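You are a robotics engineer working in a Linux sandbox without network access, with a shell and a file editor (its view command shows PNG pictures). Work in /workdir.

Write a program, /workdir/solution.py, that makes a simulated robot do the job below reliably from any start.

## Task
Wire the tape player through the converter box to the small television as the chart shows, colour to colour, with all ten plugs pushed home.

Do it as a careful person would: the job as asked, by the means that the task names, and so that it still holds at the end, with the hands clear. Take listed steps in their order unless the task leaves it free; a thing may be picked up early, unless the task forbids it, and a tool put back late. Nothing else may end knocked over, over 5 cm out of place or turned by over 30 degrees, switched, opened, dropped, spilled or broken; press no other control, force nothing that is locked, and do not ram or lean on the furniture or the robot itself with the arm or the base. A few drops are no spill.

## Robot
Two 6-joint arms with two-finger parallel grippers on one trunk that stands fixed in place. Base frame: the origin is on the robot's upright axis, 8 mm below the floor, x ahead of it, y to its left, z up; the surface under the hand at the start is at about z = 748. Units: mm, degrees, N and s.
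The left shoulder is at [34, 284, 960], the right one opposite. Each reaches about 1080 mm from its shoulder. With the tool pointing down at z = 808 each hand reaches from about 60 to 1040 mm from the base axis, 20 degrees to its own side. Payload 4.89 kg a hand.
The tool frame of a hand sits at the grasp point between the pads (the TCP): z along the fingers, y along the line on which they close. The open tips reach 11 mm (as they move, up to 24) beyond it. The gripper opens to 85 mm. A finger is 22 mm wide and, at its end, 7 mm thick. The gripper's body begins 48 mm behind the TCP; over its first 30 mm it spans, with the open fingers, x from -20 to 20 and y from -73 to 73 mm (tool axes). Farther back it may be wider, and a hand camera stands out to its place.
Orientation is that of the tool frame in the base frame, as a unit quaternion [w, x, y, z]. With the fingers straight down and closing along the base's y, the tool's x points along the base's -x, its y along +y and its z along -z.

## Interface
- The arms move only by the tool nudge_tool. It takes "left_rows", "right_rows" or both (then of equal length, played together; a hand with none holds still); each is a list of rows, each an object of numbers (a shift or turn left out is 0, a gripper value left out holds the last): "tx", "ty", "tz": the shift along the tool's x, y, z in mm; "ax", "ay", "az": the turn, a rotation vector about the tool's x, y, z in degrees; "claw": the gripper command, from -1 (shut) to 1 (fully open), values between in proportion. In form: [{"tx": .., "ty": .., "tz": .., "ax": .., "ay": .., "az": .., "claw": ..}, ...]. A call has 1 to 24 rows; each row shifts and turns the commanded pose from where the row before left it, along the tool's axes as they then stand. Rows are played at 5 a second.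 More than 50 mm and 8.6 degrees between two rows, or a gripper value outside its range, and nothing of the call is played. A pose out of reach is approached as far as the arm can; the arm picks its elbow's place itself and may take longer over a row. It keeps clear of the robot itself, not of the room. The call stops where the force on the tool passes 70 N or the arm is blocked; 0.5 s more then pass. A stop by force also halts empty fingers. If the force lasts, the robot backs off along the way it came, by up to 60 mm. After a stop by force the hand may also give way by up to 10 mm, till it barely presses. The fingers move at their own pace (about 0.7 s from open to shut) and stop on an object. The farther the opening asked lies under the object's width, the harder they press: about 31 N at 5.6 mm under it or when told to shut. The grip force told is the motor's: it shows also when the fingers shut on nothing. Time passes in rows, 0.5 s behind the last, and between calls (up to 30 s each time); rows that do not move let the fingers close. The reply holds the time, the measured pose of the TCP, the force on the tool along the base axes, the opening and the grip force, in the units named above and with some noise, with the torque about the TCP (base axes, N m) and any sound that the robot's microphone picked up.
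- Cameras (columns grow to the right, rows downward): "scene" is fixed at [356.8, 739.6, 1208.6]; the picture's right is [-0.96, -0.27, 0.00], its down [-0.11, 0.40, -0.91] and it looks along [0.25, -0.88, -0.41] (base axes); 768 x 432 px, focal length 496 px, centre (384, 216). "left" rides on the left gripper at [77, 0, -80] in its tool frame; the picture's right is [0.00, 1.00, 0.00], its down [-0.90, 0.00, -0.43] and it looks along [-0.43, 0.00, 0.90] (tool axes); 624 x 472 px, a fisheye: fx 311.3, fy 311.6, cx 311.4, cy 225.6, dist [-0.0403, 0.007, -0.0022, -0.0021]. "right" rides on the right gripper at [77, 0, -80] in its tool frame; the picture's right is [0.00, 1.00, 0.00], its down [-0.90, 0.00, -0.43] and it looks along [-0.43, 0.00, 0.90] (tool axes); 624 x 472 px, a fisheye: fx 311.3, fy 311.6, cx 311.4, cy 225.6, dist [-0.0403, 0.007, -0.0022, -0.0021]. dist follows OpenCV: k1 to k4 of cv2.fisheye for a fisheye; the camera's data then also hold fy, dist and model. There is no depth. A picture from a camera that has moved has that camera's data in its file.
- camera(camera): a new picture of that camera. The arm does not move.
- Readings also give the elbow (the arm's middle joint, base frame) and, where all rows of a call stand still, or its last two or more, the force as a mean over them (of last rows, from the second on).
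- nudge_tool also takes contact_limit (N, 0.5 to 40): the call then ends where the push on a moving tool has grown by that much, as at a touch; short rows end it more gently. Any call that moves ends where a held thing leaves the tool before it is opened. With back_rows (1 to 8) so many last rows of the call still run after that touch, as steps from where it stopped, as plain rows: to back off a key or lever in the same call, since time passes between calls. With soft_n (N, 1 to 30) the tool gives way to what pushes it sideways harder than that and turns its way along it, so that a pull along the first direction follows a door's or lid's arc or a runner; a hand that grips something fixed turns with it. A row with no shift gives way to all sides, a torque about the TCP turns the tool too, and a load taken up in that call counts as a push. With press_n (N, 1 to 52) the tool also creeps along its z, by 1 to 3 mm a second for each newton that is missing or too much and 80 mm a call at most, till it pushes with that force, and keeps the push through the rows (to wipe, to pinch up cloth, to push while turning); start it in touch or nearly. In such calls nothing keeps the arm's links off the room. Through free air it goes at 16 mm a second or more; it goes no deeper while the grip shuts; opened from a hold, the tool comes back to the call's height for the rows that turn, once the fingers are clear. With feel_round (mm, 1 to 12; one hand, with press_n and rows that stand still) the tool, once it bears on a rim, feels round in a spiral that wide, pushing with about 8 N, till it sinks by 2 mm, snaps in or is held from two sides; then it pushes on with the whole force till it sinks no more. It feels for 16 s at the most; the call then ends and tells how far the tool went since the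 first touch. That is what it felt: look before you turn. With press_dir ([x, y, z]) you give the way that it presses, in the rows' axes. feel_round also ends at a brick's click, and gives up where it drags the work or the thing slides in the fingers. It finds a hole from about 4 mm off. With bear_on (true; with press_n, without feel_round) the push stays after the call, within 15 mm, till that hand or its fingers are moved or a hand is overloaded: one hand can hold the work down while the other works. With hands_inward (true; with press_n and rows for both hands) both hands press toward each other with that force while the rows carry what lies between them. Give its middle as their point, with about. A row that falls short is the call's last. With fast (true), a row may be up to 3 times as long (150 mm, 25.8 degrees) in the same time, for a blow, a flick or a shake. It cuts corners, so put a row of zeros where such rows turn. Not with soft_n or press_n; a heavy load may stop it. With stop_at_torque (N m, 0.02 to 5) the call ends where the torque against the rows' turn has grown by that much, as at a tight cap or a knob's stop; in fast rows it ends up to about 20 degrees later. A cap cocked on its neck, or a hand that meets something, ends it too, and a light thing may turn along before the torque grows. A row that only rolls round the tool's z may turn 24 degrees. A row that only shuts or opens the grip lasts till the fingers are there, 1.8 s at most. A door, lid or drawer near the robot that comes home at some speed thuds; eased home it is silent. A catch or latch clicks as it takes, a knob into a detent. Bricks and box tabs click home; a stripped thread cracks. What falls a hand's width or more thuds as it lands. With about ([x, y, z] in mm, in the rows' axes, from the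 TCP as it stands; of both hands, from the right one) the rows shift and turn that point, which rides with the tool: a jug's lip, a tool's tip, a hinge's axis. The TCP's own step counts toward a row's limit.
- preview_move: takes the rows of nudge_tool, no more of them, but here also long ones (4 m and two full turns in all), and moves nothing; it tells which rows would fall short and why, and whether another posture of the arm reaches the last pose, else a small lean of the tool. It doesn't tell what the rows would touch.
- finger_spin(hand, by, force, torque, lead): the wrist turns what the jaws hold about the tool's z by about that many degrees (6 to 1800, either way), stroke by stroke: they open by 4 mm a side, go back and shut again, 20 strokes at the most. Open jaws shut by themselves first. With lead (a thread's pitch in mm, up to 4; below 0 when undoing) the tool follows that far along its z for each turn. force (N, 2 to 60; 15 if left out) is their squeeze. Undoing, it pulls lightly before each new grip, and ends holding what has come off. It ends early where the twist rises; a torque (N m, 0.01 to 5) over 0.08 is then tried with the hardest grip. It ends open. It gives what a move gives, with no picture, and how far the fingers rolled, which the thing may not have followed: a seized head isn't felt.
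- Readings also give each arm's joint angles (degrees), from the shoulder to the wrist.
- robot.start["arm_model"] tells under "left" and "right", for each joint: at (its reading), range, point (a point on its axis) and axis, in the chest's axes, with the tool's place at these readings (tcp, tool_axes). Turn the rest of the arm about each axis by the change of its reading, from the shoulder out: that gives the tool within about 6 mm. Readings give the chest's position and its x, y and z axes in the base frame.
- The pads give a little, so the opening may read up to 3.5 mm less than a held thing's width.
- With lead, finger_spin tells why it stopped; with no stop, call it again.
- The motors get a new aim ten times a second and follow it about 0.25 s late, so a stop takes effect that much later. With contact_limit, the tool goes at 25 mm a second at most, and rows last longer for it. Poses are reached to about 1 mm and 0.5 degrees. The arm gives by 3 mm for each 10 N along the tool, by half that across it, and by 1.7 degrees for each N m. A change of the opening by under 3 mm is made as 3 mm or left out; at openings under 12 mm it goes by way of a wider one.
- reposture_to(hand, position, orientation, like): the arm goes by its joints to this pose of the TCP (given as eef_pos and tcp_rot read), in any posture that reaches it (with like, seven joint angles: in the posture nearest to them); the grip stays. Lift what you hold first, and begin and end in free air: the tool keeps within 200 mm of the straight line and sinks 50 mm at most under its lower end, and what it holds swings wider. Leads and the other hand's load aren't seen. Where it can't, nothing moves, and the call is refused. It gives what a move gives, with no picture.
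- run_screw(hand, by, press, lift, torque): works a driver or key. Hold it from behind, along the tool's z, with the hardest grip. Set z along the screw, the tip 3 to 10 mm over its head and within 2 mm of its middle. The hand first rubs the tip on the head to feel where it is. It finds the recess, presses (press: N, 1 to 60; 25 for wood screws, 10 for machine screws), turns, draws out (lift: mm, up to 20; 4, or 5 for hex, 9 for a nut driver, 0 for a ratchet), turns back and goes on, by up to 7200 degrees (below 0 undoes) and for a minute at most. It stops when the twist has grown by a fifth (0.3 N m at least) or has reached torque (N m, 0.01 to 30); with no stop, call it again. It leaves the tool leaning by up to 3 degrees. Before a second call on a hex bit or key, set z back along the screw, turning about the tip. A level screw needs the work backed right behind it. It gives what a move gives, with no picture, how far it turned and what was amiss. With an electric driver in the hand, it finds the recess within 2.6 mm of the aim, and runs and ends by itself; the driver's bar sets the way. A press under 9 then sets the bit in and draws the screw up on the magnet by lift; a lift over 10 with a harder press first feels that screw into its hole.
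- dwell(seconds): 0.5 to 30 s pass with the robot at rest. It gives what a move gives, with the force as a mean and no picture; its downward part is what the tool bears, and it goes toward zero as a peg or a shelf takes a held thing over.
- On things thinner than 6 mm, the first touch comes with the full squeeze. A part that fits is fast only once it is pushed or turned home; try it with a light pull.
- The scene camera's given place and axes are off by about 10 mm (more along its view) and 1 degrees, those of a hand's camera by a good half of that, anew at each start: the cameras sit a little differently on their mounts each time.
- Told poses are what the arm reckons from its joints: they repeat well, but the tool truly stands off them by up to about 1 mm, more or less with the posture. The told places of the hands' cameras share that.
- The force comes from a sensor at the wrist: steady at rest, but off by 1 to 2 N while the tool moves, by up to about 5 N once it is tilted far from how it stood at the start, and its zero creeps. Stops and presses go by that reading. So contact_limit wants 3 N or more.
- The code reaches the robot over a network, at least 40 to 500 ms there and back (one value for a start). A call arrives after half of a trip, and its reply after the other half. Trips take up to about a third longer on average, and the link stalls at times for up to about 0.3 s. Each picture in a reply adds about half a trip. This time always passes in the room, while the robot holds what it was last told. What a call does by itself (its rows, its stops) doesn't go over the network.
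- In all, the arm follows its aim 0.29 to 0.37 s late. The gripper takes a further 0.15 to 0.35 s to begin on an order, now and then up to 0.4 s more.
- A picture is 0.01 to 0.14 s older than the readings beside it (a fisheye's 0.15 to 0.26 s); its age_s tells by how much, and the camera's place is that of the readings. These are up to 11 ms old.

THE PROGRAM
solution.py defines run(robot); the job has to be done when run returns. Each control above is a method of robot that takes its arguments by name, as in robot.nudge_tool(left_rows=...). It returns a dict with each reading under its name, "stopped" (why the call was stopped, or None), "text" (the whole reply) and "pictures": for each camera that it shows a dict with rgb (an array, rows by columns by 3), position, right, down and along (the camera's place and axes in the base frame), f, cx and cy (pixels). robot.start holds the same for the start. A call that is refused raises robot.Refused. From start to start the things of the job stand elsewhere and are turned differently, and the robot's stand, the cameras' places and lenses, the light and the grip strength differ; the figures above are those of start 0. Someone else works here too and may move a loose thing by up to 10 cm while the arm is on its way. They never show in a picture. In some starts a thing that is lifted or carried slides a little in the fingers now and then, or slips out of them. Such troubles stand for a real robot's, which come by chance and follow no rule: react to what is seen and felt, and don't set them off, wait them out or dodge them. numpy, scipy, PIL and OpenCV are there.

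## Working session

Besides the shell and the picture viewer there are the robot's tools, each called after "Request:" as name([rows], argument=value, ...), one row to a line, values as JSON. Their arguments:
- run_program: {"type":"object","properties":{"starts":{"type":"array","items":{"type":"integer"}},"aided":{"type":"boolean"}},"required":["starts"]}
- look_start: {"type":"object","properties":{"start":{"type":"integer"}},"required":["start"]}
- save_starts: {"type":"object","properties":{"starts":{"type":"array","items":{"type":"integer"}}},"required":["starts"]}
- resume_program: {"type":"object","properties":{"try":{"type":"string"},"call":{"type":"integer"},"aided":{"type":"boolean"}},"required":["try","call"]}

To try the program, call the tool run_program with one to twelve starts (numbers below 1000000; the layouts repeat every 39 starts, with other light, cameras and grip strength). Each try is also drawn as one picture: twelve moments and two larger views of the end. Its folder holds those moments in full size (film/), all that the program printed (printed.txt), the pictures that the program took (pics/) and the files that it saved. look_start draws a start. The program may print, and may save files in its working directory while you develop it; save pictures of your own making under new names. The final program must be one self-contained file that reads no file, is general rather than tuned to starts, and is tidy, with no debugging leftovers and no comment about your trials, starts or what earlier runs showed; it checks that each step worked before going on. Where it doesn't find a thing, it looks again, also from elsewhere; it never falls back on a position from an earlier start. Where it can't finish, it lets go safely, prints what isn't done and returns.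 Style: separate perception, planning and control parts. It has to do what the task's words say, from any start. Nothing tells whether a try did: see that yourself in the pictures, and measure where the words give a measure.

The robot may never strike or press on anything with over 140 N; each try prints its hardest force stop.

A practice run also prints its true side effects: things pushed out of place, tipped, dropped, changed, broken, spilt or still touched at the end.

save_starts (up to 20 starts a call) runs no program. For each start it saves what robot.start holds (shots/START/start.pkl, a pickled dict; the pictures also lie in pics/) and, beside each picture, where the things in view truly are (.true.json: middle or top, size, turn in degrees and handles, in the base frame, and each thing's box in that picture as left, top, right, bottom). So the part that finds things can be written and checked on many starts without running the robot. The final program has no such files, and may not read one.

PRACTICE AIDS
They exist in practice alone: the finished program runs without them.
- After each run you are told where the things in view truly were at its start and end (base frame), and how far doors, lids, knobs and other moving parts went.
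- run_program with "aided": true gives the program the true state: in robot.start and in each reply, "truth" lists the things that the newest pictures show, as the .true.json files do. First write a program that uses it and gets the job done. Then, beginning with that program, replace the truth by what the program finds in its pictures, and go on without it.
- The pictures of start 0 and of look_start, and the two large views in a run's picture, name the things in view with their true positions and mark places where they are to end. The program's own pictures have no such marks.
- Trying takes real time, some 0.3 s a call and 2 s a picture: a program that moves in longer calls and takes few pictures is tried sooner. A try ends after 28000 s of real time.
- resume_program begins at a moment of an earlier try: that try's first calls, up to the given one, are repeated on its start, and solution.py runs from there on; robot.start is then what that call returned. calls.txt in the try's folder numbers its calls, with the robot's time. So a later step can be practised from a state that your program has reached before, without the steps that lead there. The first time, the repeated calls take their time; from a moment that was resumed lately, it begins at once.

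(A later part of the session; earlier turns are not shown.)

```bash
cd /workdir; cat src/a_geometry.py src/b_things.py src/c_view.py; cat build.py; cat dev/x_hook.py; ls dev
```

```text
"""Wires the tape player through the converter box to the television.

Parts: geometry, the things of the job, perception, planning, control, and the job itself.
Lengths are in mm, angles in degrees, forces in N.
"""
import itertools
from contextlib import contextmanager, nullcontext
from dataclasses import dataclass, field, replace
from functools import cached_property, lru_cache

import cv2
import numpy as np
from scipy.optimize import least_squares, minimize
from scipy.spatial.transform import Rotation

# ====================================================================== geometry

HANDS = ("left", "right")
OTHER = {"left": "right", "right": "left"}
UP = np.array([0.0, 0.0, 1.0])


def unit(v):
    return v / np.linalg.norm(v, axis=-1, keepdims=True)


def ramp(value, zero, one):
    return np.clip((value - zero) / (one - zero), 0, 1)


def grid(*axes):
    return np.stack(np.meshgrid(*axes, indexing="ij"), -1).astype(float)


def cloud(*axes):
    return grid(*axes).reshape(-1, len(axes))


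def turn(vector):
    """Rotation matrix of a rotation vector."""
    return Rotation.from_rotvec(vector, degrees=True).as_matrix()


def rotvec(matrix):
    return Rotation.from_matrix(matrix).as_rotvec(degrees=True)


def heading(yaw, pitch=0.0, roll=0.0):
    """Axes whose x points along yaw, is raised by pitch, and is rolled about itself."""
    return Rotation.from_euler("ZYX", [yaw, -pitch, roll], degrees=True).as_matrix()


def yaw_of(v):
    return float(np.degrees(np.arctan2(v[1], v[0])))


def wrap(angle):
    return (angle + 180.0) % 360.0 - 180.0


def tool_axes(yaw, tilt, roll=0.0):
    """Fingers down and leaning forward by tilt along yaw, with the camera behind them."""
    return heading(yaw, 0.0, roll) @ heading(0.0, tilt) @ np.diag([-1.0, 1.0, -1.0])


@dataclass(frozen=True, eq=False)
class Pose:
    p: np.ndarray
    R: np.ndarray

    def __matmul__(self, other):
        return Pose(self.at(other.p), self.R @ other.R)

    def inv(self):
        return Pose(-self.p @ self.R, self.R.T)

    def at(self, local):
        return np.asarray(local, float) @ self.R.T + self.p

    def local(self, points):
        return (np.asarray(points, float) - self.p) @ self.R

    def shifted(self, by):
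        """Moved along the base's axes."""
        return Pose(self.p + by, self.R)

    def moved(self, x=0.0, y=0.0, z=0.0, ax=0.0, ay=0.0, az=0.0):
        """Moved along, and turned about, its own axes."""
        return self @ Pose(np.array([x, y, z], float), turn([ax, ay, az]))

    def raised_to(self, z):
        return self.shifted(UP * (z - self.p[2]))

    def levelled(self):
        return Pose(self.p, heading(self.yaw))

    @property
    def yaw(self):
        return yaw_of(self.R[:, 0])

    @property
    def pitch(self):
        return float(np.degrees(np.arcsin(self.R[2, 0])))


def distance(a, b):
    return np.linalg.norm(a.p - b.p)


def twist(a, b):
    """The rotation vector that turns pose a into pose b, in a's axes."""
    return rotvec(a.R.T @ b.R)


def between(a, b, share):
    return Pose(a.p + share * (b.p - a.p), a.R @ turn(share * twist(a, b)))


def lookup(image, pixels):
    """The image's values at any array of pixel positions; zero outside it."""
    flat = np.asarray(pixels, np.float32).reshape(-1, 2)
    rows = np.pad(flat, ((0, 256 - len(flat) % 256), (0, 0))).reshape(-1, 256, 2)
    values = cv2.remap(image, rows, None, cv2.INTER_LINEAR).reshape(-1, *image.shape[2:])
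    return values[:len(flat)].reshape(np.shape(pixels)[:-1] + image.shape[2:])


def blur(image, sigma):
    return cv2.GaussianBlur(image.astype(np.float32), (0, 0), sigma)


# ====================================================================== the things of the job

SOCKET_HEIGHT = 42.0    # over the table
PLUG_HEIGHT = 12.0
CORD = 4.0              # thickness
LEAD_LENGTH = 480.0     # from plug to plug
BOOT = 10.0             # length of the sleeve between a plug's body and its cord
FINGER_TIP = 24.0       # how far nearly shut fingers reach beyond the TCP
FINGER_WIDTH = 22.0
FINGER_THICKNESS = 7.0
FULL_OPENING = 85.0


def cone(x0, x1, d0, d1=None):
    angle = np.radians(np.arange(0, 360, 30))
    return np.concatenate([np.c_[np.full(12, x), d / 2 * np.cos(angle), d / 2 * np.sin(angle)]
                           for x, d in ((x0, d0), (x1, d1 or d0))])


def brick(x0, x1, width, height, bevel=0.0):
    corners = cloud([x0, x1], [-width / 2, width / 2], [-height / 2, height / 2])
    inward = bevel * np.sign(corners.mean(0) - corners)
    return np.unique(np.concatenate([corners + inward * across for across in 1 - np.eye(3)]), axis=0)


@dataclass(frozen=True, eq=False)
class Kind:
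    """A kind of plug. Its frame sits in the middle of its body, with x toward its nose."""
    name: str
    width: float
    rear: float     # from the middle to the body's rear end
    nose: float     # from the middle to the tip
    home: float     # how deep the tip is in the socket when the plug is home
    body: np.ndarray
    metal: tuple

    @property
    def flat(self):
        return self.width > PLUG_HEIGHT

    @property
    def tail(self):
        return self.rear + BOOT

    @cached_property
    def parts(self):
        """Corners of its convex parts, with a stub of cord."""
        return (self.body, *self.metal, cone(-self.tail, -self.rear, 6.0, 8.5),
                cone(-self.tail - 8, -self.tail, CORD))


PHONO = Kind("phono", 12, 12, 30, 13.5, cone(-12, 12, 12.3), (cone(12, 17, 8), cone(17, 29, 3.2)))
BARREL = Kind("barrel", 12, 12, 26, 9.3, cone(-12, 12, 12.3), (cone(12, 17, 8), cone(17, 25.5, 4.8)))
HDMI = Kind("hdmi", 21, 14, 23, 9.0, brick(-14, 14, 21, 12, 1.2), (brick(14, 23, 14, 4.5, 0.5),))
USB = Kind("usb", 17, 14, 23, 9.0, brick(-14, 14, 17, 12, 1.2), (brick(14, 23, 12, 4.5, 0.5),))


@dataclass(frozen=True, eq=False)
class Device:
    """Its frame sits on the face at the sockets' height, with x into the device and y to the left."""
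    name: str
    low: tuple      # opposite corners of its case
    high: tuple
    marks: tuple    # lettering and labels on the face: y from, y to, z from, z to, brightness
    loose: bool


PLAYER = Device("player", (0, -80, -42), (240, 280, 48), (
    (86, 154, -12, 28, 0.9), (25, 56, 13.5, 21, 0.6), (-13, 13, 13.5, 21, 0.6),
    (-55, -24, 13.5, 21, 0.6), (-26, 27, -28, -20, 0.45)), True)
CONVERTER = Device("converter", (0, -168, -42), (110, 62, 28), (), False)
TELEVISION = Device("television", (0, -143, -42), (56, 143, 156), (
    (-106, -25, 22.5, 73, 0.8), (83, 117.5, 14.5, 21, 0.6), (33, 67.5, 14.5, 21, 0.6),
    (33, 117.5, -28, -19.5, 0.45)), True)


@dataclass(frozen=True, eq=False)
class Socket:
    device: Device
    y: float
    colour: str     # of the lead that belongs in it
    kind: Kind

    def __str__(self):
        return f"{self.colour} plug in the {self.device.name}"


# The chart: each lead with its left and its right socket, in the order in which they are wired.
LEADS = (
    (Socket(PLAYER, -40, "red", PHONO), Socket(CONVERTER, 40, "red", PHONO)),
    (Socket(CONVERTER, -95, "black", HDMI), Socket(TELEVISION, 50, "black", HDMI)),
    (Socket(CONVERTER, -145, "grey", BARREL), Socket(TELEVISION, 100, "grey", USB)),
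    (Socket(PLAYER, 40, "yellow", PHONO), Socket(CONVERTER, -40, "yellow", PHONO)),
    (Socket(PLAYER, 0, "white", PHONO), Socket(CONVERTER, 0, "white", PHONO)),
)
SOCKETS = tuple(itertools.chain(*LEADS))


@dataclass(frozen=True, eq=False)
class Plug:
    colour: str
    kind: Kind
    pose: Pose
    score: float = 0.0

    @property
    def parts(self):
        return [self.pose.at(part) for part in self.kind.parts]

    def moved(self, *step, **named):
        return replace(self, pose=self.pose.moved(*step, **named))


@dataclass
class Desk:
    """The work place as one hand's camera has measured it."""
    faces: dict = field(default_factory=dict)
    white: np.ndarray = None                    # the colour that this camera gives to the white sockets
    filled: set = field(default_factory=set)    # the sockets that have a plug in them

    @property
    def table(self):
        return self.faces[CONVERTER].p[2] - SOCKET_HEIGHT

    def mouth(self, socket):
        return self.faces[socket.device].moved(y=socket.y)

    def plug_in(self, socket):
        """The socket's plug as it sits when it is home."""
        return Plug(socket.colour, socket.kind, self.mouth(socket).moved(x=socket.kind.home - socket.kind.nose))

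    def room(self, points):
        """How far each point is from the nearest device or plug in a socket."""
        gaps = []
        for device, face in self.faces.items():
            q = face.local(points)
            plugs = [((s.kind.home - s.kind.nose - s.kind.tail, s.y - s.kind.width / 2, -PLUG_HEIGHT / 2),
                      (0, s.y + s.kind.width / 2, PLUG_HEIGHT / 2)) for s in self.filled if s.device is device]
            gaps += [np.linalg.norm(q - np.clip(q, *box), axis=-1) for box in [(device.low, device.high), *plugs]]
        return np.min(gaps, axis=0)


# ====================================================================== perception: pictures


@dataclass(frozen=True, eq=False)
class View:
    """A picture of a hand's fisheye camera."""
    rgb: np.ndarray
    told: Pose      # the camera's pose as the robot reports it
    pose: Pose      # the same, corrected for the way it sits on its mount
    tool: Pose
    opening: float
    focal: np.ndarray
    centre: np.ndarray
    dist: np.ndarray

    def from_tool(self):
        """The same view of points that are given in the tool's frame."""
        return replace(self, pose=self.tool.inv() @ self.pose)

    def stretch(self, angle):
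        a = angle * angle
        return 1 + a * (self.dist[0] + a * (self.dist[1] + a * (self.dist[2] + a * self.dist[3])))

    def project(self, points):
        q = self.pose.local(points)
        radius = np.hypot(q[..., 0], q[..., 1]) + 1e-9
        angle = np.minimum(np.arctan2(radius, q[..., 2]), 1.4)
        return q[..., :2] * (angle * self.stretch(angle) / radius)[..., None] * self.focal + self.centre

    def rays(self, pixels):
        m = (np.asarray(pixels, float) - self.centre) / self.focal
        bent = np.linalg.norm(m, axis=-1, keepdims=True) + 1e-9
        angle = bent
        for _ in range(6):
            angle = np.minimum(bent / self.stretch(angle), 1.4)
        return np.concatenate([m * np.sin(angle) / bent, np.cos(angle)], -1) @ self.pose.R.T

    def on_level(self, pixels, z):
        rays = self.rays(pixels)
        return self.pose.p + rays * (z - self.pose.p[2]) / np.minimum(rays[..., 2:], -1e-3)

    def sample(self, image, points):
        return lookup(image, self.project(points))

    def covered(self, parts, margin=0):
        """Mask of the pixels that show these convex parts."""
        mask = np.zeros(self.rgb.shape[:2], np.uint8)
        for part in parts:
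            cv2.fillConvexPoly(mask, cv2.convexHull(self.project(part).round().astype(np.int32)), 1)
        return cv2.dilate(mask, np.ones((2 * margin + 1,) * 2, np.uint8)) > 0

    @cached_property
    def pixels(self):
        return grid(*map(np.arange, self.rgb.shape[:2]))[..., ::-1]

    @cached_property
    def sight(self):
        return self.rays(self.pixels).astype(np.float32)

    def shows_box(self, frame, low, high):
        """Mask of the pixels whose line of sight meets a box."""
        inverse = 1 / (self.sight @ frame.R.astype(np.float32) + np.float32(1e-9))
        a, b = ((corner - frame.local(self.pose.p)).astype(np.float32) * inverse for corner in (low, high))
        near, far = np.moveaxis(np.minimum(a, b), -1, 0), np.moveaxis(np.maximum(a, b), -1, 0)
        return np.maximum.reduce([*near]).clip(0) < np.minimum.reduce([*far])

    @cached_property
    def clear(self):
        """1 where the picture shows the room; 0 on the gripper and outside the lens's circle."""
        half = self.opening / 2
        tip = FINGER_TIP - 13 * (self.opening / FULL_OPENING) ** 2
        hidden = np.linalg.norm(self.pixels - self.centre, axis=-1) > 0.97 * self.focal[0]
        hidden |= self.shows_box(self.tool, (-22, -76, -150), (22, 76, -46))
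        for side in (-1, 1):
            hidden |= self.shows_box(self.tool, (-12, side * (half - 0.8), -50), (12, side * (half + 9), tip + 1))
            hidden |= self.shows_box(self.tool, (-10, side * half, -50), (10, side * (half + 17), tip - 1))
            hidden |= self.shows_box(self.tool, (-21, side * half, -50), (21, side * 76, tip - 36))
        return (~hidden).astype(np.float32)

    @cached_property
    def relief(self):
        """Brightness in red, in which every socket and mark stands out from its case."""
        return np.log(self.rgb[..., 0].astype(np.float32) + 20)


import glob,sys
s=''.join(open(f).read() for f in sorted(glob.glob('/workdir/src/*.py')))
if sys.argv[1:]==['final']: s=''.join(l for l in s.splitlines(True) if not l.rstrip().endswith('#D'))
else: s+=open('/workdir/dev/harness.py').read()+''.join(open(f).read() for f in sys.argv[1:])
compile(s,'solution.py','exec'); open('/workdir/solution.py','w').write(s); print(len(s.splitlines()),'lines')
def note(*a): builtins.print(*a)
def run(robot):
    arm=Arm(robot,'right',Desk()); ims=[]
    def snap(s):
        arm.attempt(rest=3); builtins.print(s,arm.tool.p,arm.force,arm.opening)
        ims.append(cv2.resize(arm.look().rgb[::-1,::-1,::-1],None,fx=.75,fy=.75))
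    snap('start')
    arm.attempt(arm.aim.shifted([40,0,0]),contact_limit=8); snap('fwd')
    arm.grip(0); snap('shut')
    cv2.imwrite('hook.png',np.hstack(ims))
c1.py
c2.py
c3.py
c4.py
cal4.pkl
cal5.pkl
data.py
desks.pkl
ed.py
env.py
grips.py
harness.py
known.py
lg
lib0.py
load.py
m.png
m1.png
m1.py
m2.png
mont.py
o1.txt
o2.txt
phys.py
push.py
rig1.py
show.py
src_007
src_009
src_014
src_015
t1.py
t10.py
t11.py
t12.py
t13.py
t14.py
t15.py
t16.py
t17.py
t18.py
t19.py
t2.py
t20.py
t21.py
t22.py
t23.py
t24.py
t25.py
t26.py
t27.py
t28.py
t29.py
t3.py
t30.py
t31.py
t32.py
t33.py
t34.py
t35.py
t36.py
t37.py
t4.py
t5.py
t6.py
t7.py
t8.py
t9.py
tr.py
trio.py
v.py
vc.py
vv.py
x_brace.py
x_hook.py
x_jam.py
x_wig.py
```

```bash
cd /workdir; cat src/d_devices.py src/e_leads.py
```

```text
# ====================================================================== perception: devices

FINE = 0.25     # mm for each pixel of a drawn face


def hue(rgb):
    """Logarithms of red over green and of blue over green."""
    log = np.log(np.asarray(rgb, np.float32) + 3)
    return log[..., ::2] - log[..., 1:2]


def socket_colour(samples):
    r, g, b = np.median(samples, axis=0) + 1.0
    return "red" if g < 0.55 * r else "yellow" if b < 0.55 * g else "white"


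def discs(view):
    """Pixel positions of round red, white and yellow spots."""
    red = blur(view.rgb[..., 0], 0.8)
    found = {"red": [], "white": [], "yellow": []}
    for level in (45, 55, 70, 90, 115, 150):
        contours, _ = cv2.findContours((red > level).astype(np.uint8), cv2.RETR_LIST, cv2.CHAIN_APPROX_NONE)
        for contour in contours:
            area = cv2.contourArea(contour)
            if not 25 < area < 2500:
                continue
            middle, (a, b), _ = cv2.fitEllipse(contour)
            if not 0.9 < area / (np.pi * a * b / 4 + 1e-6) < 1.1 or b > 3 * a:
                continue
            ring = lookup(view.rgb, middle + 0.7 * (contour[:, 0] - middle))
            alike = found[socket_colour(ring)]
            if np.median(ring[:, 0]) + 1 >= level and all(np.hypot(*(other - middle)) > 3 for other in alike):
                alike.append(np.array(middle))
    return found


def rough_faces(view):
    """The faces of the converter and the player, from their rows of three coloured sockets."""
    spots, best = discs(view), {}
    for trio in itertools.product(spots["red"], spots["white"], spots["yellow"]):
        rays = view.rays(trio)
        if rays[:, 2].max() > -0.1:
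            continue
        level = rays / -rays[:, 2:]
        red, white, yellow = view.pose.p + level * 80 / (np.linalg.norm(level[0] - level[2]) + 1e-6)
        error = np.linalg.norm((red + yellow) / 2 - white)
        device, left = (CONVERTER, red - yellow) if red[1] > yellow[1] else (PLAYER, yellow - red)
        yaw = yaw_of(left) - 90
        if abs(yaw) < 35 and 735 < white[2] < 835 and error < best.get(device, (5.0,))[0]:
            best[device] = (error, Pose(white, heading(yaw)))
    return {device: face for device, (_, face) in best.items()}


def face_points(y, z):
    """Points of a face as an image: rows along y, columns along z."""
    return grid([0], y, z)[0]


def socket_look(kind, y, z):
    """Brightness of a socket at these offsets from its middle."""
    radius = np.hypot(y, z)
    if kind is PHONO:
        return 1.0 * (radius < 9.5) * (radius > 2.1)
    hole = radius < 3.0 if kind is BARREL else (abs(y) < kind.metal[0][:, 1].max() + 0.2) & (abs(z) < 2.5)
    return 0.3 * ((abs(y) < 13) & (abs(z) < 8)) - 0.9 * hole


@lru_cache
def face_look(device, pitch):
    """Points and brightness of the part of a face that bears its sockets and marks."""
    marks = np.array(device.marks)
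    points = face_points(np.arange(marks[:, 0].min() - 12, marks[:, 1].max() + 12, FINE),
                         np.arange(-28, marks[:, 3].max() + 10, FINE))
    y, z = points[..., 1], points[..., 2]
    image = sum(value * ((y0 < y) & (y < y1) & (z0 < z) & (z < z1)) for y0, y1, z0, z1, value in marks)
    image += sum(socket_look(s.kind, y - s.y, z) for s in SOCKETS if s.device is device)
    skip = round(pitch / FINE)
    return points[::skip, ::skip], detail(blur(image, skip / 2)[::skip, ::skip], pitch)


def detail(image, pitch):
    return blur(image, 1.0 / pitch) - blur(image, 6.0 / pitch)


def face_detail(view, face, points, pitch):
    pixels = view.project(face.at(points))
    return detail(lookup(view.relief, pixels), pitch) * (blur(lookup(view.clear, pixels), 4 / pitch) > 0.95)


def search_face(view, device, guess, span):
    """The best match of a device's face within span of a guess: its quality and pose."""
    pitch = 2.5
    points, look = face_look(device, pitch)
    extra = round(span / pitch)
    strip = face_points(points[0, 0, 1] + pitch * np.arange(-extra, len(points) + extra), points[0, :, 2])
    best = (-1.0, guess)
    for x, yaw in cloud(np.arange(-span, span + 1, 5), np.arange(-25, 26, 5)):
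        face = guess.moved(x=x, az=yaw)
        match = cv2.matchTemplate(face_detail(view, face, strip, pitch), look, cv2.TM_CCOEFF)[:, 0]
        if match.max() > best[0]:
            best = (match.max(), face.moved(y=pitch * (match.argmax() - extra)))
    return refine_face([view], device, best[1])


def refine_face(views, device, guess):
    points, look = face_look(device, 1.0)

    def mismatch(step):
        face = guess.moved(step[0], step[1], az=step[2])
        seen = [face_detail(view, face, points, 1.0) for view in views]
        return -np.mean([np.sum(s * look) / (np.linalg.norm(s) * np.linalg.norm(look) + 1e-6) for s in seen])

    fit = minimize(mismatch, np.zeros(3), method="Nelder-Mead",
                   options=dict(initial_simplex=2 * np.eye(4, 3), xatol=0.05, fatol=1e-4))
    return -fit.fun, guess.moved(fit.x[0], fit.x[1], az=fit.x[2])


def socket_pixel(view, mouth, kind, span=6.0):
    """Where the picture shows an empty socket that is expected near mouth; None if it shows none."""
    def offsets(margin):
        y, z = (12, 12) if kind is PHONO else (16, 11)
        return face_points(*(np.arange(-half - margin, half + margin + FINE / 2, FINE) for half in (y, z)))

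    pixels = view.project(mouth.at(offsets(span)))
    if view.sample(view.clear, mouth.at(offsets(0))).mean() < 0.98:
        return None
    look = blur(socket_look(kind, offsets(0)[..., 1], offsets(0)[..., 2]), 0.6 / FINE)
    match = cv2.matchTemplate(lookup(view.relief, pixels), look, cv2.TM_CCOEFF_NORMED)
    if match.max() < (0.85 if kind is PHONO else 0.6):
        return None
    peak = np.maximum(match - match.max() + 0.03, 0)
    y, z = np.tensordot(peak, grid(*map(np.arange, peak.shape))) / peak.sum() * FINE - span
    return view.project(mouth.at([0, y, z]))


def calibrate(views):
    """How the camera sits on its mount, and the desk, from many views of the coloured sockets.

    Returns None unless the views settle both.
    """
    guess, sightings = {}, []
    for view in views:
        for device, face in rough_faces(view).items():
            guess.setdefault(device, []).append([*face.p, face.yaw])
            for socket in SOCKETS:
                if socket.device is device and socket.kind is PHONO:
                    pixel = socket_pixel(view, face.moved(y=socket.y), PHONO)
                    if pixel is not None:
                        sightings.append((view, socket, pixel))
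    if min(sum(s.device is device for _, s, _ in sightings) for device in (CONVERTER, PLAYER)) < 10:
        return None

    def desk_of(x):
        return Desk({CONVERTER: Pose(x[6:9], heading(x[9])), PLAYER: Pose(x[10:13], heading(x[13]))})

    def corrected(x):
        return {view: replace(view, pose=view.told.moved(*x[:6])) for view in views}

    def misfit(x):
        desk, fixed = desk_of(x), corrected(x)
        errors = [fixed[view].project(desk.mouth(socket).p) - pixel for view, socket, pixel in sightings]
        return np.concatenate([*errors, x[:3] / 25, x[3:6] / 3])

    start = np.r_[np.zeros(6), np.median(guess[CONVERTER], axis=0), np.median(guess[PLAYER], axis=0)]
    fit = least_squares(misfit, start, loss="soft_l1", f_scale=0.3)
    if np.median(abs(fit.fun)) > 0.4:
        return None
    desk, fixed = desk_of(fit.x), corrected(fit.x)
    white = [fixed[view].sample(view.rgb, desk.mouth(socket).at(cone(0, 0, 13)))
             for view, socket, _ in sightings if socket.colour == "white"]
    desk.white = np.median(np.concatenate(white), axis=0)
    return fit.x[:6], desk


def pinpoint(views, mouth, socket):
    """The mouth of an empty socket, placed by the views that show it; None if there is none."""
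    sightings = [(view, socket_pixel(view, mouth, socket.kind)) for view in views]
    sightings = [(view, pixel) for view, pixel in sightings if pixel is not None]
    colours = {socket_colour(view.sample(view.rgb, mouth.at(cone(0, 0, 11)))) for view, _ in sightings}
    if not sightings or (socket.kind is PHONO and socket.colour not in colours):
        return None

    def misfit(step):
        errors = [view.project(mouth.at(step)) - pixel for view, pixel in sightings]
        return np.concatenate([*errors, step * (0.05, 0.05, 2.0)])

    return mouth.moved(*least_squares(misfit, np.zeros(3)).x)


# ====================================================================== perception: leads

SHADES = {"red": 0, "yellow": 1, "black": 2, "grey": 3, "white": 3}
LIGHTNESS = {"black": (-3.0, -0.55), "grey": (-0.35, 0.08), "white": (0.06, 3.0)}   # as Tints.light tells it


@dataclass(frozen=True, eq=False)
class Tints:
    """How much each pixel of a view looks like each shade of lead rather than like the table."""
    view: View
    known: np.ndarray       # 1 where neither the gripper nor a device fills the pixel
    shades: np.ndarray
    light: np.ndarray       # logarithm of the brightness, against the table around it and the white sockets

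    def sample(self, points):
        """The shades at these points; nan where the view can't tell."""
        pixels = self.view.project(points)
        return np.where(lookup(self.known, pixels)[..., None] > 0.9, lookup(self.shades, pixels), np.nan)

    def without(self, parts):
        """The same, but blind where the view shows these convex parts."""
        return replace(self, known=self.known * ~self.view.covered(parts, 3))


def local_mean(image, weight, fallback):
    small = [blur(cv2.resize(a.astype(np.float32), None, fx=0.25, fy=0.25, interpolation=cv2.INTER_AREA), 4)
             for a in (image * weight[..., None], weight)]
    mean = (small[0] + 1e-3 * fallback) / (small[1][..., None] + 1e-3)
    return cv2.resize(mean, image.shape[1::-1])


def standing_out(signal, least):
    """1 where a signal is near its peak in the neighbourhood, if that peak is about least or more."""
    peak = cv2.dilate(blur(signal, 0.7), np.ones((7, 7), np.uint8))
    return ramp(signal / np.maximum(peak, least), 0.2, 0.8)


def shade_maps(rgb, table, neutral):
    shift, to_neutral = hue(rgb) - hue(table), neutral - hue(table)
    redness, light, _ = np.moveaxis(np.log((rgb + 3) / (table + 3)), -1, 0)
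    plain = np.sum(shift * to_neutral, -1) / np.maximum(np.sum(to_neutral ** 2, -1), 0.04)
    not_red = ramp(shift[..., 0], 0.35, 0.15)
    red = standing_out(np.minimum(shift[..., 0], 0.9), 0.55)
    yellow = standing_out(np.minimum(0.6 * np.minimum(light, 0.1) - shift[..., 1], 0.9) * not_red, 0.45)
    black = np.maximum(ramp(redness - 0.25 * np.clip(plain, -1, 0.4), -0.4, -0.85),
                       ramp(plain, 0.2, 0.8) * ramp(redness, -0.1, -0.4)) * not_red
    pale = ramp(plain * (1 + 0.6 * ramp(light, 0.0, 0.4)), 0.2, 0.85) * ramp(light, -0.75, -0.35)
    return np.dstack([red, yellow, black, pale]).astype(np.float32)


def glare_in(rgb):
    """Mask of the regions of a picture that are overexposed."""
    return cv2.blur(np.float32(rgb[..., 1] > 235), (101, 101)) > 0.25


def without_glare(rgb, glare, table):
    """The picture with the table's hue restored where it is overexposed, and a mask of the blank stretches."""
    restored = rgb[..., 2:] * table / max(table[2], 1)
    blank = glare & (rgb[..., 2] > 251)
    warm = glare & ~blank & (rgb[..., 1] > np.minimum((restored[..., 1] + rgb[..., 2]) / 2, 250))
    rgb = np.where(warm[..., None] & (rgb > 250), np.maximum(rgb, restored), rgb)
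    stretches = cv2.dilate(cv2.erode(np.uint8(blank), np.ones((5, 55))), np.ones((15, 85)))
    return rgb / np.maximum(rgb[..., :1] / 255, 1), blank & (stretches > 0)


def tints_of(view, desk):
    rgb = blur(view.rgb, 0.7)
    known = (view.clear > 0) & (view.sight[..., 2] < -0.2)
    for device, face in desk.faces.items():
        known &= ~view.shows_box(face, np.subtract(device.low, 2), np.add(device.high, 2))
    ground = desk.faces[CONVERTER].local(view.on_level(view.pixels[::4, ::4], desk.table))
    ahead = cv2.resize(-ground[..., 0], known.shape[::-1])
    known &= ahead > -90
    middle = known & (ahead > 0) & (ahead < 240) & (rgb[..., 0] < 250)
    table = np.median(rgb[middle if middle.sum() > 3000 else view.clear > 0], axis=0)
    glare = glare_in(rgb)
    rgb, blank = without_glare(rgb, glare, table)
    known &= ~blank
    neutral = hue(desk.white) + np.float32([-0.05, 0.06])
    bare = known & (np.linalg.norm(hue(rgb) - hue(table), axis=-1) < 0.5 * np.linalg.norm(hue(table) - neutral))
    table = local_mean(rgb, cv2.erode(bare.astype(np.uint8), np.ones((5, 5), np.uint8)), table)
    light = np.log((rgb[..., 1] + 3) / np.sqrt((table[..., 1] + 3) * desk.white[1]))
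    light[glare] = np.minimum(light[glare], LIGHTNESS["grey"][1])   # overexposed grey is as light as white
    return Tints(view, known.astype(np.float32), shade_maps(rgb, table, neutral), light.astype(np.float32))


def plug_candidates(tints, colour, kind, middle, span):
    """Plugs that seem to lie level within span (x, y) of middle, the likeliest first."""
    ground = middle + grid(np.arange(-span[0], span[0]), np.arange(-span[1], span[1]), [0])[:, :, 0]
    shades = np.array([t.sample(ground) for t in tints])
    taken = np.fmin.reduce(shades.max(-1))
    crowd = cv2.blur(np.nan_to_num(taken, nan=0.45), (61, 61))
    own = np.nan_to_num(np.clip(np.fmax.reduce(shades[..., SHADES[colour]]), 0.4 * taken, taken), nan=0.15)
    spots = 2 * np.argwhere(((cv2.blur(own, (9, 9)) > 0.6) & (crowd < 0.55))[::2, ::2])
    if not len(spots):
        return []
    yaws = np.arange(-180, 180, 7.5)
    turns = np.array([heading(yaw)[:2, :2].T for yaw in yaws])

    def filled(xs, ys):
        return lookup(own, (spots[:, None, None] + cloud(xs, ys) @ turns)[..., ::-1]).mean(-1)

    half, along = kind.width / 2, np.linspace(-10, 10, 5)
    body = np.minimum(*(filled(along, side * np.array([1.5, half - 2])) for side in (-1, 1)))
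    flank = np.maximum(*(filled(along, side * (half + np.array([4, 9, 14]))) for side in (-1, 1)))
    neck = filled([3 - kind.tail, -3 - kind.tail], [-8, 8])
    cord = filled(-kind.tail - np.linspace(-4, 20, 7), [0])
    ahead = filled(kind.nose + np.linspace(5, 20, 4), [-2, 2])
    scores = body - 0.6 * flank + 0.4 * (cord - neck - ahead)
    return distinct([Plug(colour, kind, Pose(ground[tuple(spot)], heading(yaws[score.argmax()])), score.max())
                     for spot, score in zip(spots, scores) if score.max() > 0.55])


def silhouette(view, parts, pixels, swell):
    """How much of each of these pixels the convex parts cover, once grown by swell pixels."""
    outside = []
    for part in parts:
        corners = view.project(part)
        corners = corners[cv2.convexHull(corners.astype(np.float32), returnPoints=False)[:, 0]]
        normals = unit((np.roll(corners, -1, 0) - corners)[:, ::-1] * (1, -1))
        outside.append((normals @ pixels.T - np.sum(normals * corners, 1)[:, None]).max(0))
    return 0.5 - 0.5 * np.tanh(np.min(outside, axis=0) - swell)


def fit_plug(plug, tints, freedom, in_hand=False):
    """Fits the plug's outline to the views. The score tells how well it fits.

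    freedom says how far it may be off along and about its axes. The pose of a plug in the hand
    is in the tool's frame.
    """
    patches = []
    for t in tints:
        view = t.view.from_tool() if in_hand else t.view
        scale = view.focal[0] / np.linalg.norm(plug.pose.p - view.pose.p)
        area = view.covered(plug.parts[:-1], round(6 * scale)) & (t.known > 0)
        metal = view.covered(map(plug.pose.at, plug.kind.metal), round(3 * scale))[area]
        shades = t.shades[area]
        own = np.maximum(shades[:, SHADES[plug.colour]], shades[:, 2:].max(1) * metal)
        if plug.colour == "grey":   # its shaded side looks dark, but never as dark as a black cord
            own = shades[:, 2:].max(1) * ramp(cv2.erode(t.light, None)[area], -1.05, -0.75)
        patches.append((view, t.view.pixels[area], own, ramp(shades.max(1) - own, 0.6, 0.2)))
    own, weight = (np.concatenate([patch[i] for patch in patches]) for i in (2, 3))
    leeway = np.r_[freedom, 0.7]

    def drawn(x):
        parts = plug.moved(*x[:6]).parts
        return np.concatenate([silhouette(view, parts, pixels, x[6]) for view, pixels, _, _ in patches])

    fit = least_squares(lambda x: np.r_[weight * (drawn(x) - own), 2 * x / leeway], np.zeros(7),
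                        x_scale=leeway, xtol=1e-3, ftol=1e-3, max_nfev=25)
    size = np.sum(weight * drawn(fit.x))
    return replace(plug.moved(*fit.x[:6]), score=(size - 2 * fit.cost) / (size + 10))


def settle_plug(plug, tints, table):
    """A candidate fitted to the views; marked down if it has no cord, the wrong lightness, or faces the robot."""
    rise, pitch, roll = (4, 15, 8) if len(tints) > 1 else (0.5, 3, 1)
    for _ in range(2):
        plug = fit_plug(plug, tints, (6, 6, rise, roll if plug.kind.flat else 0.1, pitch, 20))
    if plug.score < 0.6:
        return plug
    light = lightness(tints, plug)
    expected = np.clip(light, *LIGHTNESS.get(plug.colour, (light, light)))
    cordless = ramp(thin_length(tints, plug.colour, trace_cord(tints, plug, table, 75)), 35, 10)
    backward = ramp(abs(plug.pose.yaw), 90, 140)
    return replace(plug, score=plug.score - 0.5 * abs(light - expected) - 0.15 * cordless - 0.05 * backward)


def lightness(tints, plug):
    """How light the plug is where no cord of another shade covers it."""
    spots = plug.pose.at(cloud(np.linspace(2 - plug.kind.tail, -2, 8), [-1.5, 0, 1.5], [0]))
    light = np.array([t.view.sample(t.light, spots) for t in tints])
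    own = np.array([t.view.sample(t.shades, spots)[:, SHADES[plug.colour]] for t in tints])
    return np.median(light[own >= 0.7 * own.max()])


def thin_length(tints, colour, line):
    """Over what length a traced line has this colour, with nothing of it beside it."""
    beside = 1.5 * np.cross(np.diff(line, axis=0), UP)
    shades = np.array([t.sample([line[1:], line[1:] + beside, line[1:] - beside])[..., SHADES[colour]] for t in tints])
    return 5 * np.sum((np.fmax.reduce(shades[:, 0]) > 0.35) & (np.fmin.reduce(shades[:, 1:].max(1)) < 0.4))


def loose_plugs(tints, desk, colour, kinds, middle, span, hints=()):
    """The plugs of a colour that lie within span (x, y) of middle, the surest first."""
    tints = [t.without(part for socket in desk.filled for part in desk.plug_in(socket).parts) for t in tints]
    candidates = [plug for kind in kinds for plug in plug_candidates(tints, colour, kind, middle, span)[:5]]
    fitted = [settle_plug(plug, tints, desk.table) for plug in (*candidates, *hints)]
    fitted += [settle_plug(plug.moved(az=180), tints, desk.table) for plug in fitted if plug.score > 0.5]
    fitted = [doubted(plug, tints, desk) for plug in distinct(fitted) if plug.score > 0.62]
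    return distinct([plug for plug in fitted if plug.score > 0.62])


def doubted(plug, tints, desk):
    """The plug, marked down if a loose plug of another lead of its shade fits better there."""
    rivals = {(s.colour, s.kind) for s in SOCKETS if s not in desk.filled and s.colour != plug.colour
              and (SHADES[s.colour], s.kind.flat) == (SHADES[plug.colour], plug.kind.flat)}
    scores = [settle_plug(Plug(*rival, plug.pose), tints, desk.table).score for rival in rivals]
    return replace(plug, score=2 * plug.score - max([plug.score, *scores]))


def distinct(plugs):
    kept = []
    for plug in sorted(plugs, key=lambda p: -p.score):
        if not any(same_place(other, plug) for other in kept):
            kept.append(plug)
    return kept


def same_place(a, b):
    return np.linalg.norm(a.pose.local(b.pose.p) / (30, 11, 30)) < 1


def times_in(record, plug):
    return sum(other.colour == plug.colour and same_place(plug, other) for other in record)


def held_plug(tints, plug):
    """The plug's pose in the tool's frame, from views that show it before different parts of the table."""
    shades = np.fmin.reduce([np.where(t.known[..., None] > 0, t.shades, np.nan) for t in tints])
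    merged = [replace(tints[0], shades=np.nan_to_num(shades), known=np.max([t.known for t in tints], axis=0))]
    steady = fit_plug(plug, merged, (1.5, 0.7, 1.0, 0.1, 3, 1), in_hand=True)
    slid = max((fit_plug(plug.moved(x=x), merged, (5, 0.7, 1.0, 0.1, 12, 1), in_hand=True) for x in (-7, 0, 7)),
               key=lambda fitted: fitted.score)
    if steady.score < 0.9 and slid.score > steady.score + 0.05:
        return slid
    return replace(steady, pose=between(plug.pose, steady.pose, 0.5))


def cord_across(tints, plug):
    """Whether the cord of another lead rides on the nose of the plug in the hand."""
    view = tints[0].view.from_tool()
    area = view.covered([plug.pose.at(brick(8, plug.kind.nose, plug.kind.width, 16))]) & ~view.covered(plug.parts, 1)
    shades = np.min([t.shades[area] * t.known[area, None] for t in tints], axis=0).sum(0)
    note('across', shades.round())  #D
    return any(shades[SHADES[colour]] > 55 for colour in ("red", "yellow", "black") if colour != plug.colour)


def seated_plug(tints, plug):
    """A plug that should be home in its socket, as the views show it."""
    fits = [fit_plug(plug.moved(x=x), tints, (8, 3, 2, 0.1, 2, 2)) for x in (0, -6)]
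    return max(fits, key=lambda fitted: fitted.score)


def trace_cord(tints, plug, table, length):
    """Points 5 mm apart along a plug's cord, as far as the views show it."""
    bends = 0.2 * cloud([-1, 0, 1], [-1, 0, 1], [-1, 0, 1])
    paths = plug.pose.at([[[5 - plug.kind.tail, 0, 0], [-plug.kind.tail, 0, 0]]])
    seen = np.ones((1, 2))
    while 5 * len(paths[0]) < length:
        ways = unit(unit(paths[:, -1] - paths[:, -2])[:, None] + bends)
        ends = (paths[:, -1, None] + 5 * ways).reshape(-1, 3)
        ends[:, 2] = np.maximum(ends[:, 2], table + CORD / 2)
        shades = np.nan_to_num(np.array([t.sample(ends) for t in tints]), nan=0.3)
        evidence = np.maximum(shades[..., SHADES[plug.colour]], 0.5 * shades.max(-1)).mean(0)
        evidence -= np.tile(np.sum(bends ** 2, 1), len(paths))
        order = np.argsort(-np.repeat(seen.sum(1), len(bends)) - evidence)
        best = order[np.sort(np.unique(np.round(ends[order] / 1.2), axis=0, return_index=True)[1])[:60]]
        paths = np.concatenate([paths[best // len(bends)], ends[best, None]], 1)
        seen = np.c_[seen[best // len(bends)], evidence[best]]
    return paths[0, 1:np.cumsum(seen[0] - 0.45).argmax() + 1]


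def clutter_around(tints, plug, cord, table):
    """Points near a plug that something other than itself and its cord fills."""
    own = plug.parts + [(cord[i:i + 2, None] + brick(-2, 2, CORD, CORD)).reshape(-1, 3) for i in range(len(cord) - 1)]
    span = np.arange(-170, 171, 2)
    points = plug.pose.raised_to(table).p + cloud(span, span, np.arange(2, 70, 2))
    witnesses = np.zeros(len(points))
    for t in tints:
        taken = t.without(own).sample(points).max(-1)
        points, witnesses = points[~(taken < 0.5)], (witnesses + (taken >= 0.5))[~(taken < 0.5)]
    return points[witnesses >= 2]
```

```bash
cd /workdir; cat dev/harness.py; cat dev/lg; W=170 dev/lg 020_start140 | sed -n '1,200p' | tail -n 70
```

```text
import builtins, pickle, time, sys as _sys
np.set_printoptions(precision=2,suppress=True,linewidth=250,legacy='1.25')
DEV=dict(n=0,truth=[],t=0,t0=time.time(),calls=0)
def note(*a):
    with open('log.txt','a') as f: builtins.print(f"[{DEV['t']:.0f}s v{DEV['n']}]",*a,file=f)
def print(*a):
    note('PRINT',*a); builtins.print(*[str(x)[:90] for x in a])
def _pk(x):
    if isinstance(x,Pose): return ('Pose',x.p,x.R)
    if isinstance(x,Plug): return ('Plug',x.colour,x.kind.name,x.pose.p,x.pose.R,x.score)
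    if isinstance(x,Grasp): return ('Grasp',{k:_pk(v) for k,v in x.__dict__.items()})
    return x
def dev_save(tag,**k):
    with open('data.pkl','ab') as f: pickle.dump(dict(tag=tag,n=DEV['n'],**{a:_pk(b) for a,b in k.items()}),f)
def dev_moved(arm):
    DEV['t']=arm.reply['time_s']
    if arm.reply['stopped']: note('  STOP',arm.reply['stopped'][:130],arm.force)
    if arm.reply.get('heard'): note('  HEARD',arm.reply['heard'])
    e=np.linalg.norm(arm.aim.p-arm.tool.p)
    if e>14: note('  SHORT',arm.hand,arm.aim.p-arm.tool.p,[k for k in arm.reply if k not in arm.robot.start])
def _true():
    out=[]
    for t in DEV['truth'] or []:
        if 'plug' in t['name'] and 'size' in t:
            k={(12,52):PHONO,(12,48):BARREL,(21,47):HDMI,(17,47):USB}[round(t['size'][0]),round(t['size'][2])]
            out.append(Plug(t['name'].split()[0],k,Pose(np.array(t['centre'],float),heading(t['yaw']+90,t['tilt']-90)).moved((k.tail-k.nose)/2)))
    return out
def dev_plug(p):
    s=f"{p.kind.name} {p.pose.p.round().astype(int)} y{p.pose.yaw:.0f} p{p.pose.pitch:.0f} s{p.score:.2f}"
    t=min(_true(),key=lambda t:np.linalg.norm(t.pose.p-p.pose.p),default=None)
    if t is None: return s
    if np.linalg.norm(t.pose.p-p.pose.p)>20: return s+' FALSE'
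    return s+(f" WRONG {t.colour}{t.kind.name}" if (t.colour,t.kind)!=(p.colour,p.kind) else '')+f" err{t.pose.local(p.pose.p).round(1)} {wrap(p.pose.yaw-t.pose.yaw):.0f} {p.pose.pitch-t.pose.pitch:.0f}"
def dev_grasp(g):
    return g and f"open {g.opening} snags {g.snags} cost {g.cost:.0f} tilt {np.degrees(np.arccos(min(1,-g.tool.R[2,2]))):.0f} entry {g.entry}"
def dev_held(arm,held):
    P=arm.tool@held.pose
    t=min(_true(),key=lambda t:np.linalg.norm(t.pose.p-P.p),default=None)
    if t is None: return ''
    return f"TRUE {P.local(t.pose.p).round(1)} pitch {t.pose.pitch-P.pitch:.0f} nose {(P.local(t.pose.at([t.kind.nose,0,0]))-[t.kind.nose,0,0]).round(1)}"
class _Spy:
    def __init__(s,r): s.r=r
    def __getattr__(s,k): return getattr(s.r,k)
    def camera(s,**k):
        rep=s.r.camera(**k); DEV['truth']=rep.get('truth'); return rep
_look=Arm.look
def _dev_look(arm):
    v=_look(arm); f=_sys._getframe(1)
    while f.f_code.co_name in('look_from','tints_from','<listcomp>'): f=f.f_back
    with open('views.pkl','ab') as o: pickle.dump(dict(tag=f.f_code.co_name,hand=arm.hand,png=cv2.imencode('.png',v.rgb)[1],told=(v.told.p,v.told.R),pose=(v.pose.p,v.pose.R),tool=(v.tool.p,v.tool.R),opening=v.opening,truth=DEV['truth'],t=DEV['t'],faces={k.name:(p.p,p.R) for k,p in arm.desk.faces.items()},white=arm.desk.white,filled=[SOCKETS.index(s) for s in arm.desk.filled]),o)
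    DEV['n']+=1
    return v
Arm.look=_dev_look
def dev_start(w):
    for a in w.arms.values(): a.robot=_Spy(a.robot)
def dev_end(w):
    note('END real',round(time.time()-DEV['t0']))
def dev_push(p,ahead):
    R=heading(yaw_of(p.inward)); note('   cmd',ahead,((p.arm.tool.p-p.touch.p)@R).round(1),((p.arm.force-p.calm)@R).round(1),p.arm.reply.get('heard',''),'STALL' if p.stalled else '')
#!/bin/bash
# lg RUN [pattern-to-keep]
grep -v "  cmd \|HEARD snap\|   end " /workdir/runs/$1/log.txt | grep -E "${2:-.}" | sed 's/  */ /g; s/\[ /[/g; s/ \]/]/g; s/the force on the tool changed by as much as was[^[]*/contact /' | cut -c1-${W:-200}
[953s v125] STOP stopped in row 1 (right hand): contact [5.2 -2. -1.3]
[953s v125] SHORT right [-32.49 6.73 0.85] ["right joints allow a turn about the tool's z of", 'stopped in row 1 (right hand)']
[955s v125] STOP stopped in row 1 (right hand): contact [6. -2.5 -1.4]
[955s v125] SHORT right [-31.59 7.33 0.75] ["right joints allow a turn about the tool's z of", 'stopped in row 1 (right hand)']
[958s v125] STOP stopped in row 2 (right hand): contact [5. -1.6 -0.1]
[964s v125] PRINT white lead: the lead is held back
[965s v125] STOP stopped in row 4 (right hand): the force on the tool passed its limit at 83 N (the readings are from after the stop); the commande [-0.7 -0.7 -0.2]
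[965s v125] SHORT right [-215.4 -481.7 184.8] ["right joints allow a turn about the tool's z of", 'stops so far', 'stopped in row 4 (right hand)']
[965s v125] PRINT white lead: stopped in row 4 (right hand): the force on the tool passed its limit at 83 N (the readings are from after the stop); the commanded pose is 
[994s v130] overview ['phono [693 191 740] y-10 p-0 s0.95 err[-0.9 0.7 -0.3] 0 -0', 'phono [881 100 740] y-96 p0 s0.75 FALSE', 'phono [665 86 740] y-8 p-0 s0.72 err[-14.8
[994s v130] ===== white plug in the converter left
[1003s v132] mouth 1.0 [0.23 -0.19 -0.01] 0.0
[1016s v136] close []
[1016s v136] PRINT white lead: the plug isn't where it was seen
[1044s v141] overview ['phono [694 190 740] y-10 p-0 s0.95 err[-0.2 0.5 -0.3] 0 -0', 'phono [668 85 740] y-7 p-0 s0.80 err[-10.9 0.6 -0.3] 3 -0', 'phono [880 250 740] y81
[1049s v141] ===== white plug in the converter right
[1057s v143] mouth 1.0 [0.32 -0.1 0.] 0.0
[1070s v147] close ['phono [678 83 741] y-10 p1 s0.88 err[-1. 0.1 0.5] 0 1']
[1070s v147] grasp open 18 snags 20 cost 33 tilt 15 entry [-10.39 6. 0.] cord 29 tries 2
[1070s v147] HAUL open 14.0 snags 0 cost 0 tilt 3 entry None [-37.06 -0. -5.78] by [-27.6 19.26 0.] [-0.32 0. -6.04]
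[1086s v148] landed [0.44 -0.25 -0.52]
[1088s v149] gripped 2.4 [0.57 -0.17 -0.32]
[1110s v151] overview ['phono [694 190 740] y-8 p-0 s0.94 err[-0.3 0.9 -0.3] 0 -0', 'phono [651 107 740] y-3 p-0 s0.92 err[-1.4 0.8 -0.4] -0 1', 'phono [789 -213 740] y-1
[1116s v151] ===== white plug in the converter right
[1124s v153] mouth 1.0 [0.3 -0.1 -0.05] 0.0
[1138s v157] close ['phono [651 107 741] y-3 p-1 s0.96 err[-0.6 0.6 0.5] -0 -0']
[1138s v157] grasp open 28 snags 0 cost -2 tilt 13 entry None cord 24 tries 1
[1151s v158] landed [-0.32 -0.12 -0.02]
[1153s v159] gripped 12.5 [-0.25 -0.12 -0.14]
[1153s v159] lift back 15 2276
[1173s v161] held 0.96 nose [0. 0.2 0.4] TRUE [0.7 0.6 -0.8] pitch 0 nose [0.7 0.5 -0.8]
[1173s v161] seat margin 9.46513575868028
[1173s v161] across [0. 0. 0. 25.]
[1208s v162] push 0 0 home 18.8 TRUE [-4.6 0.2 -3.6] pitch 3 nose [-4.6 0.6 -1.8]
[1224s v163] overview ['phono [698 184 740] y55 p0 s0.94 err[-1. 0.6 -0.3] 0 0', 'phono [786 -212 740] y-9 p1 s0.66 FALSE', 'phono [878 72 740] y-92 p0 s0.66 FALSE']
[1224s v163] ===== white plug in the player left
[1231s v165] mouth 0.12 None -5.6
[1235s v166] find player 0.77 [830.47 135.12 775.75] -11.4
[1242s v168] mouth 0.78 [-0.74 0.04 0.] -0.0
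[1255s v172] close ['phono [698 184 740] y55 p0 s0.97 err[-0.9 0.5 0.4] 0 0']
[1255s v172] grasp open 28 snags 0 cost -2 tilt 14 entry None cord 29 tries 1
[1266s v173] landed [-0.04 -0.81 -0.34]
[1268s v174] gripped 12.5 [0.15 -0.92 -0.29]
[1268s v174] lift back 0 8
[1282s v176] held 0.97 nose [-0.1 0.3 0.1] TRUE [1.1 -0.2 -0.9] pitch -1 nose [1. 0.3 -1.3]
[1282s v176] seat margin 10.404005796888775
[1282s v176] across [0. 0. 9. 6.]
[1310s v177] push 0 0 home 14.0 TRUE [1.3 0.1 -0.5] pitch -0 nose [1.3 0.3 -0.8]
[1322s v179] mouth 0.71 None 0.3
[1329s v181] confirm yellow plug in the player empty False 0.97 [-0.1 0.2 0.1] phono [823 177 776] y-11 p0 s0.00 err[-0.1 0.1 -0.2] -0 0
[1335s v183] mouth 0.71 None -0.0
[1342s v185] confirm white plug in the player empty False 0.97 [-0. 0.4 0.8] phono [815 138 776] y-11 p0 s0.00 err[0. -0.1 -0.3] -0 1
[1349s v187] mouth 0.7 None -0.0
[1356s v189] confirm red plug in the player empty False 0.98 [-0.4 0.5 -0.3] phono [807 98 776] y-11 p0 s0.00 err[0.1 -0.4 -0.2] -0 -1
[1369s v191] mouth 1.0 None 0.0
[1376s v193] confirm red plug in the converter empty False 0.98 [-1.6 0.1 -0.9] phono [848 -7 776] y-4 p0 s0.00 err[2.6 0.2 -0.2] 0 -1
[1382s v195] mouth 1.0 None 0.0
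[1389s v197] confirm white plug in the converter empty False 0.97 [0.2 0.2 0.2] phono [845 -47 776] y-4 p0 s0.00 err[0. 0.2 -0.2] 0 0
[1395s v199] mouth 1.0 None 0.0
[1402s v201] confirm yellow plug in the converter empty False 0.97 [0.5 0.4 -0.2] phono [842 -86 776] y-4 p0 s0.00 err[-0.6 0.2 -0.2] 0 0
[1408s v203] mouth 1.0 None 0.0
[1415s v205] confirm black plug in the converter empty False 0.97 [0.1 -0.6 0.7] hdmi [841 -142 776] y-4 p0 s0.00 err[-0.1 0.5 -0.2] -2 0
[1422s v207] mouth 1.0 None 0.0
[1429s v209] confirm grey plug in the converter empty False 0.98 [0.7 0.4 0.1] barrel [835 -191 776] y-4 p0 s0.00 err[-0.6 0.6 -0.2] 0 0
[1435s v211] mouth 0.57 None 0.1
[1442s v213] confirm grey plug in the television empty False 0.97 [-0.6 0.5 1.5] usb [852 -307 776] y-4 p0 s0.00 err[0.7 -0.3 -1.2] 0 2
[1449s v215] mouth 0.63 None 0.1
[1456s v217] confirm black plug in the television empty False 0.96 [0.6 0.4 -1.] hdmi [848 -357 776] y-4 p0 s0.00 err[-0.1 -0.2 -0.2] 1 -1
[1460s v217] END real 1813
[1460s v217] PRINT All ten plugs are home.
```

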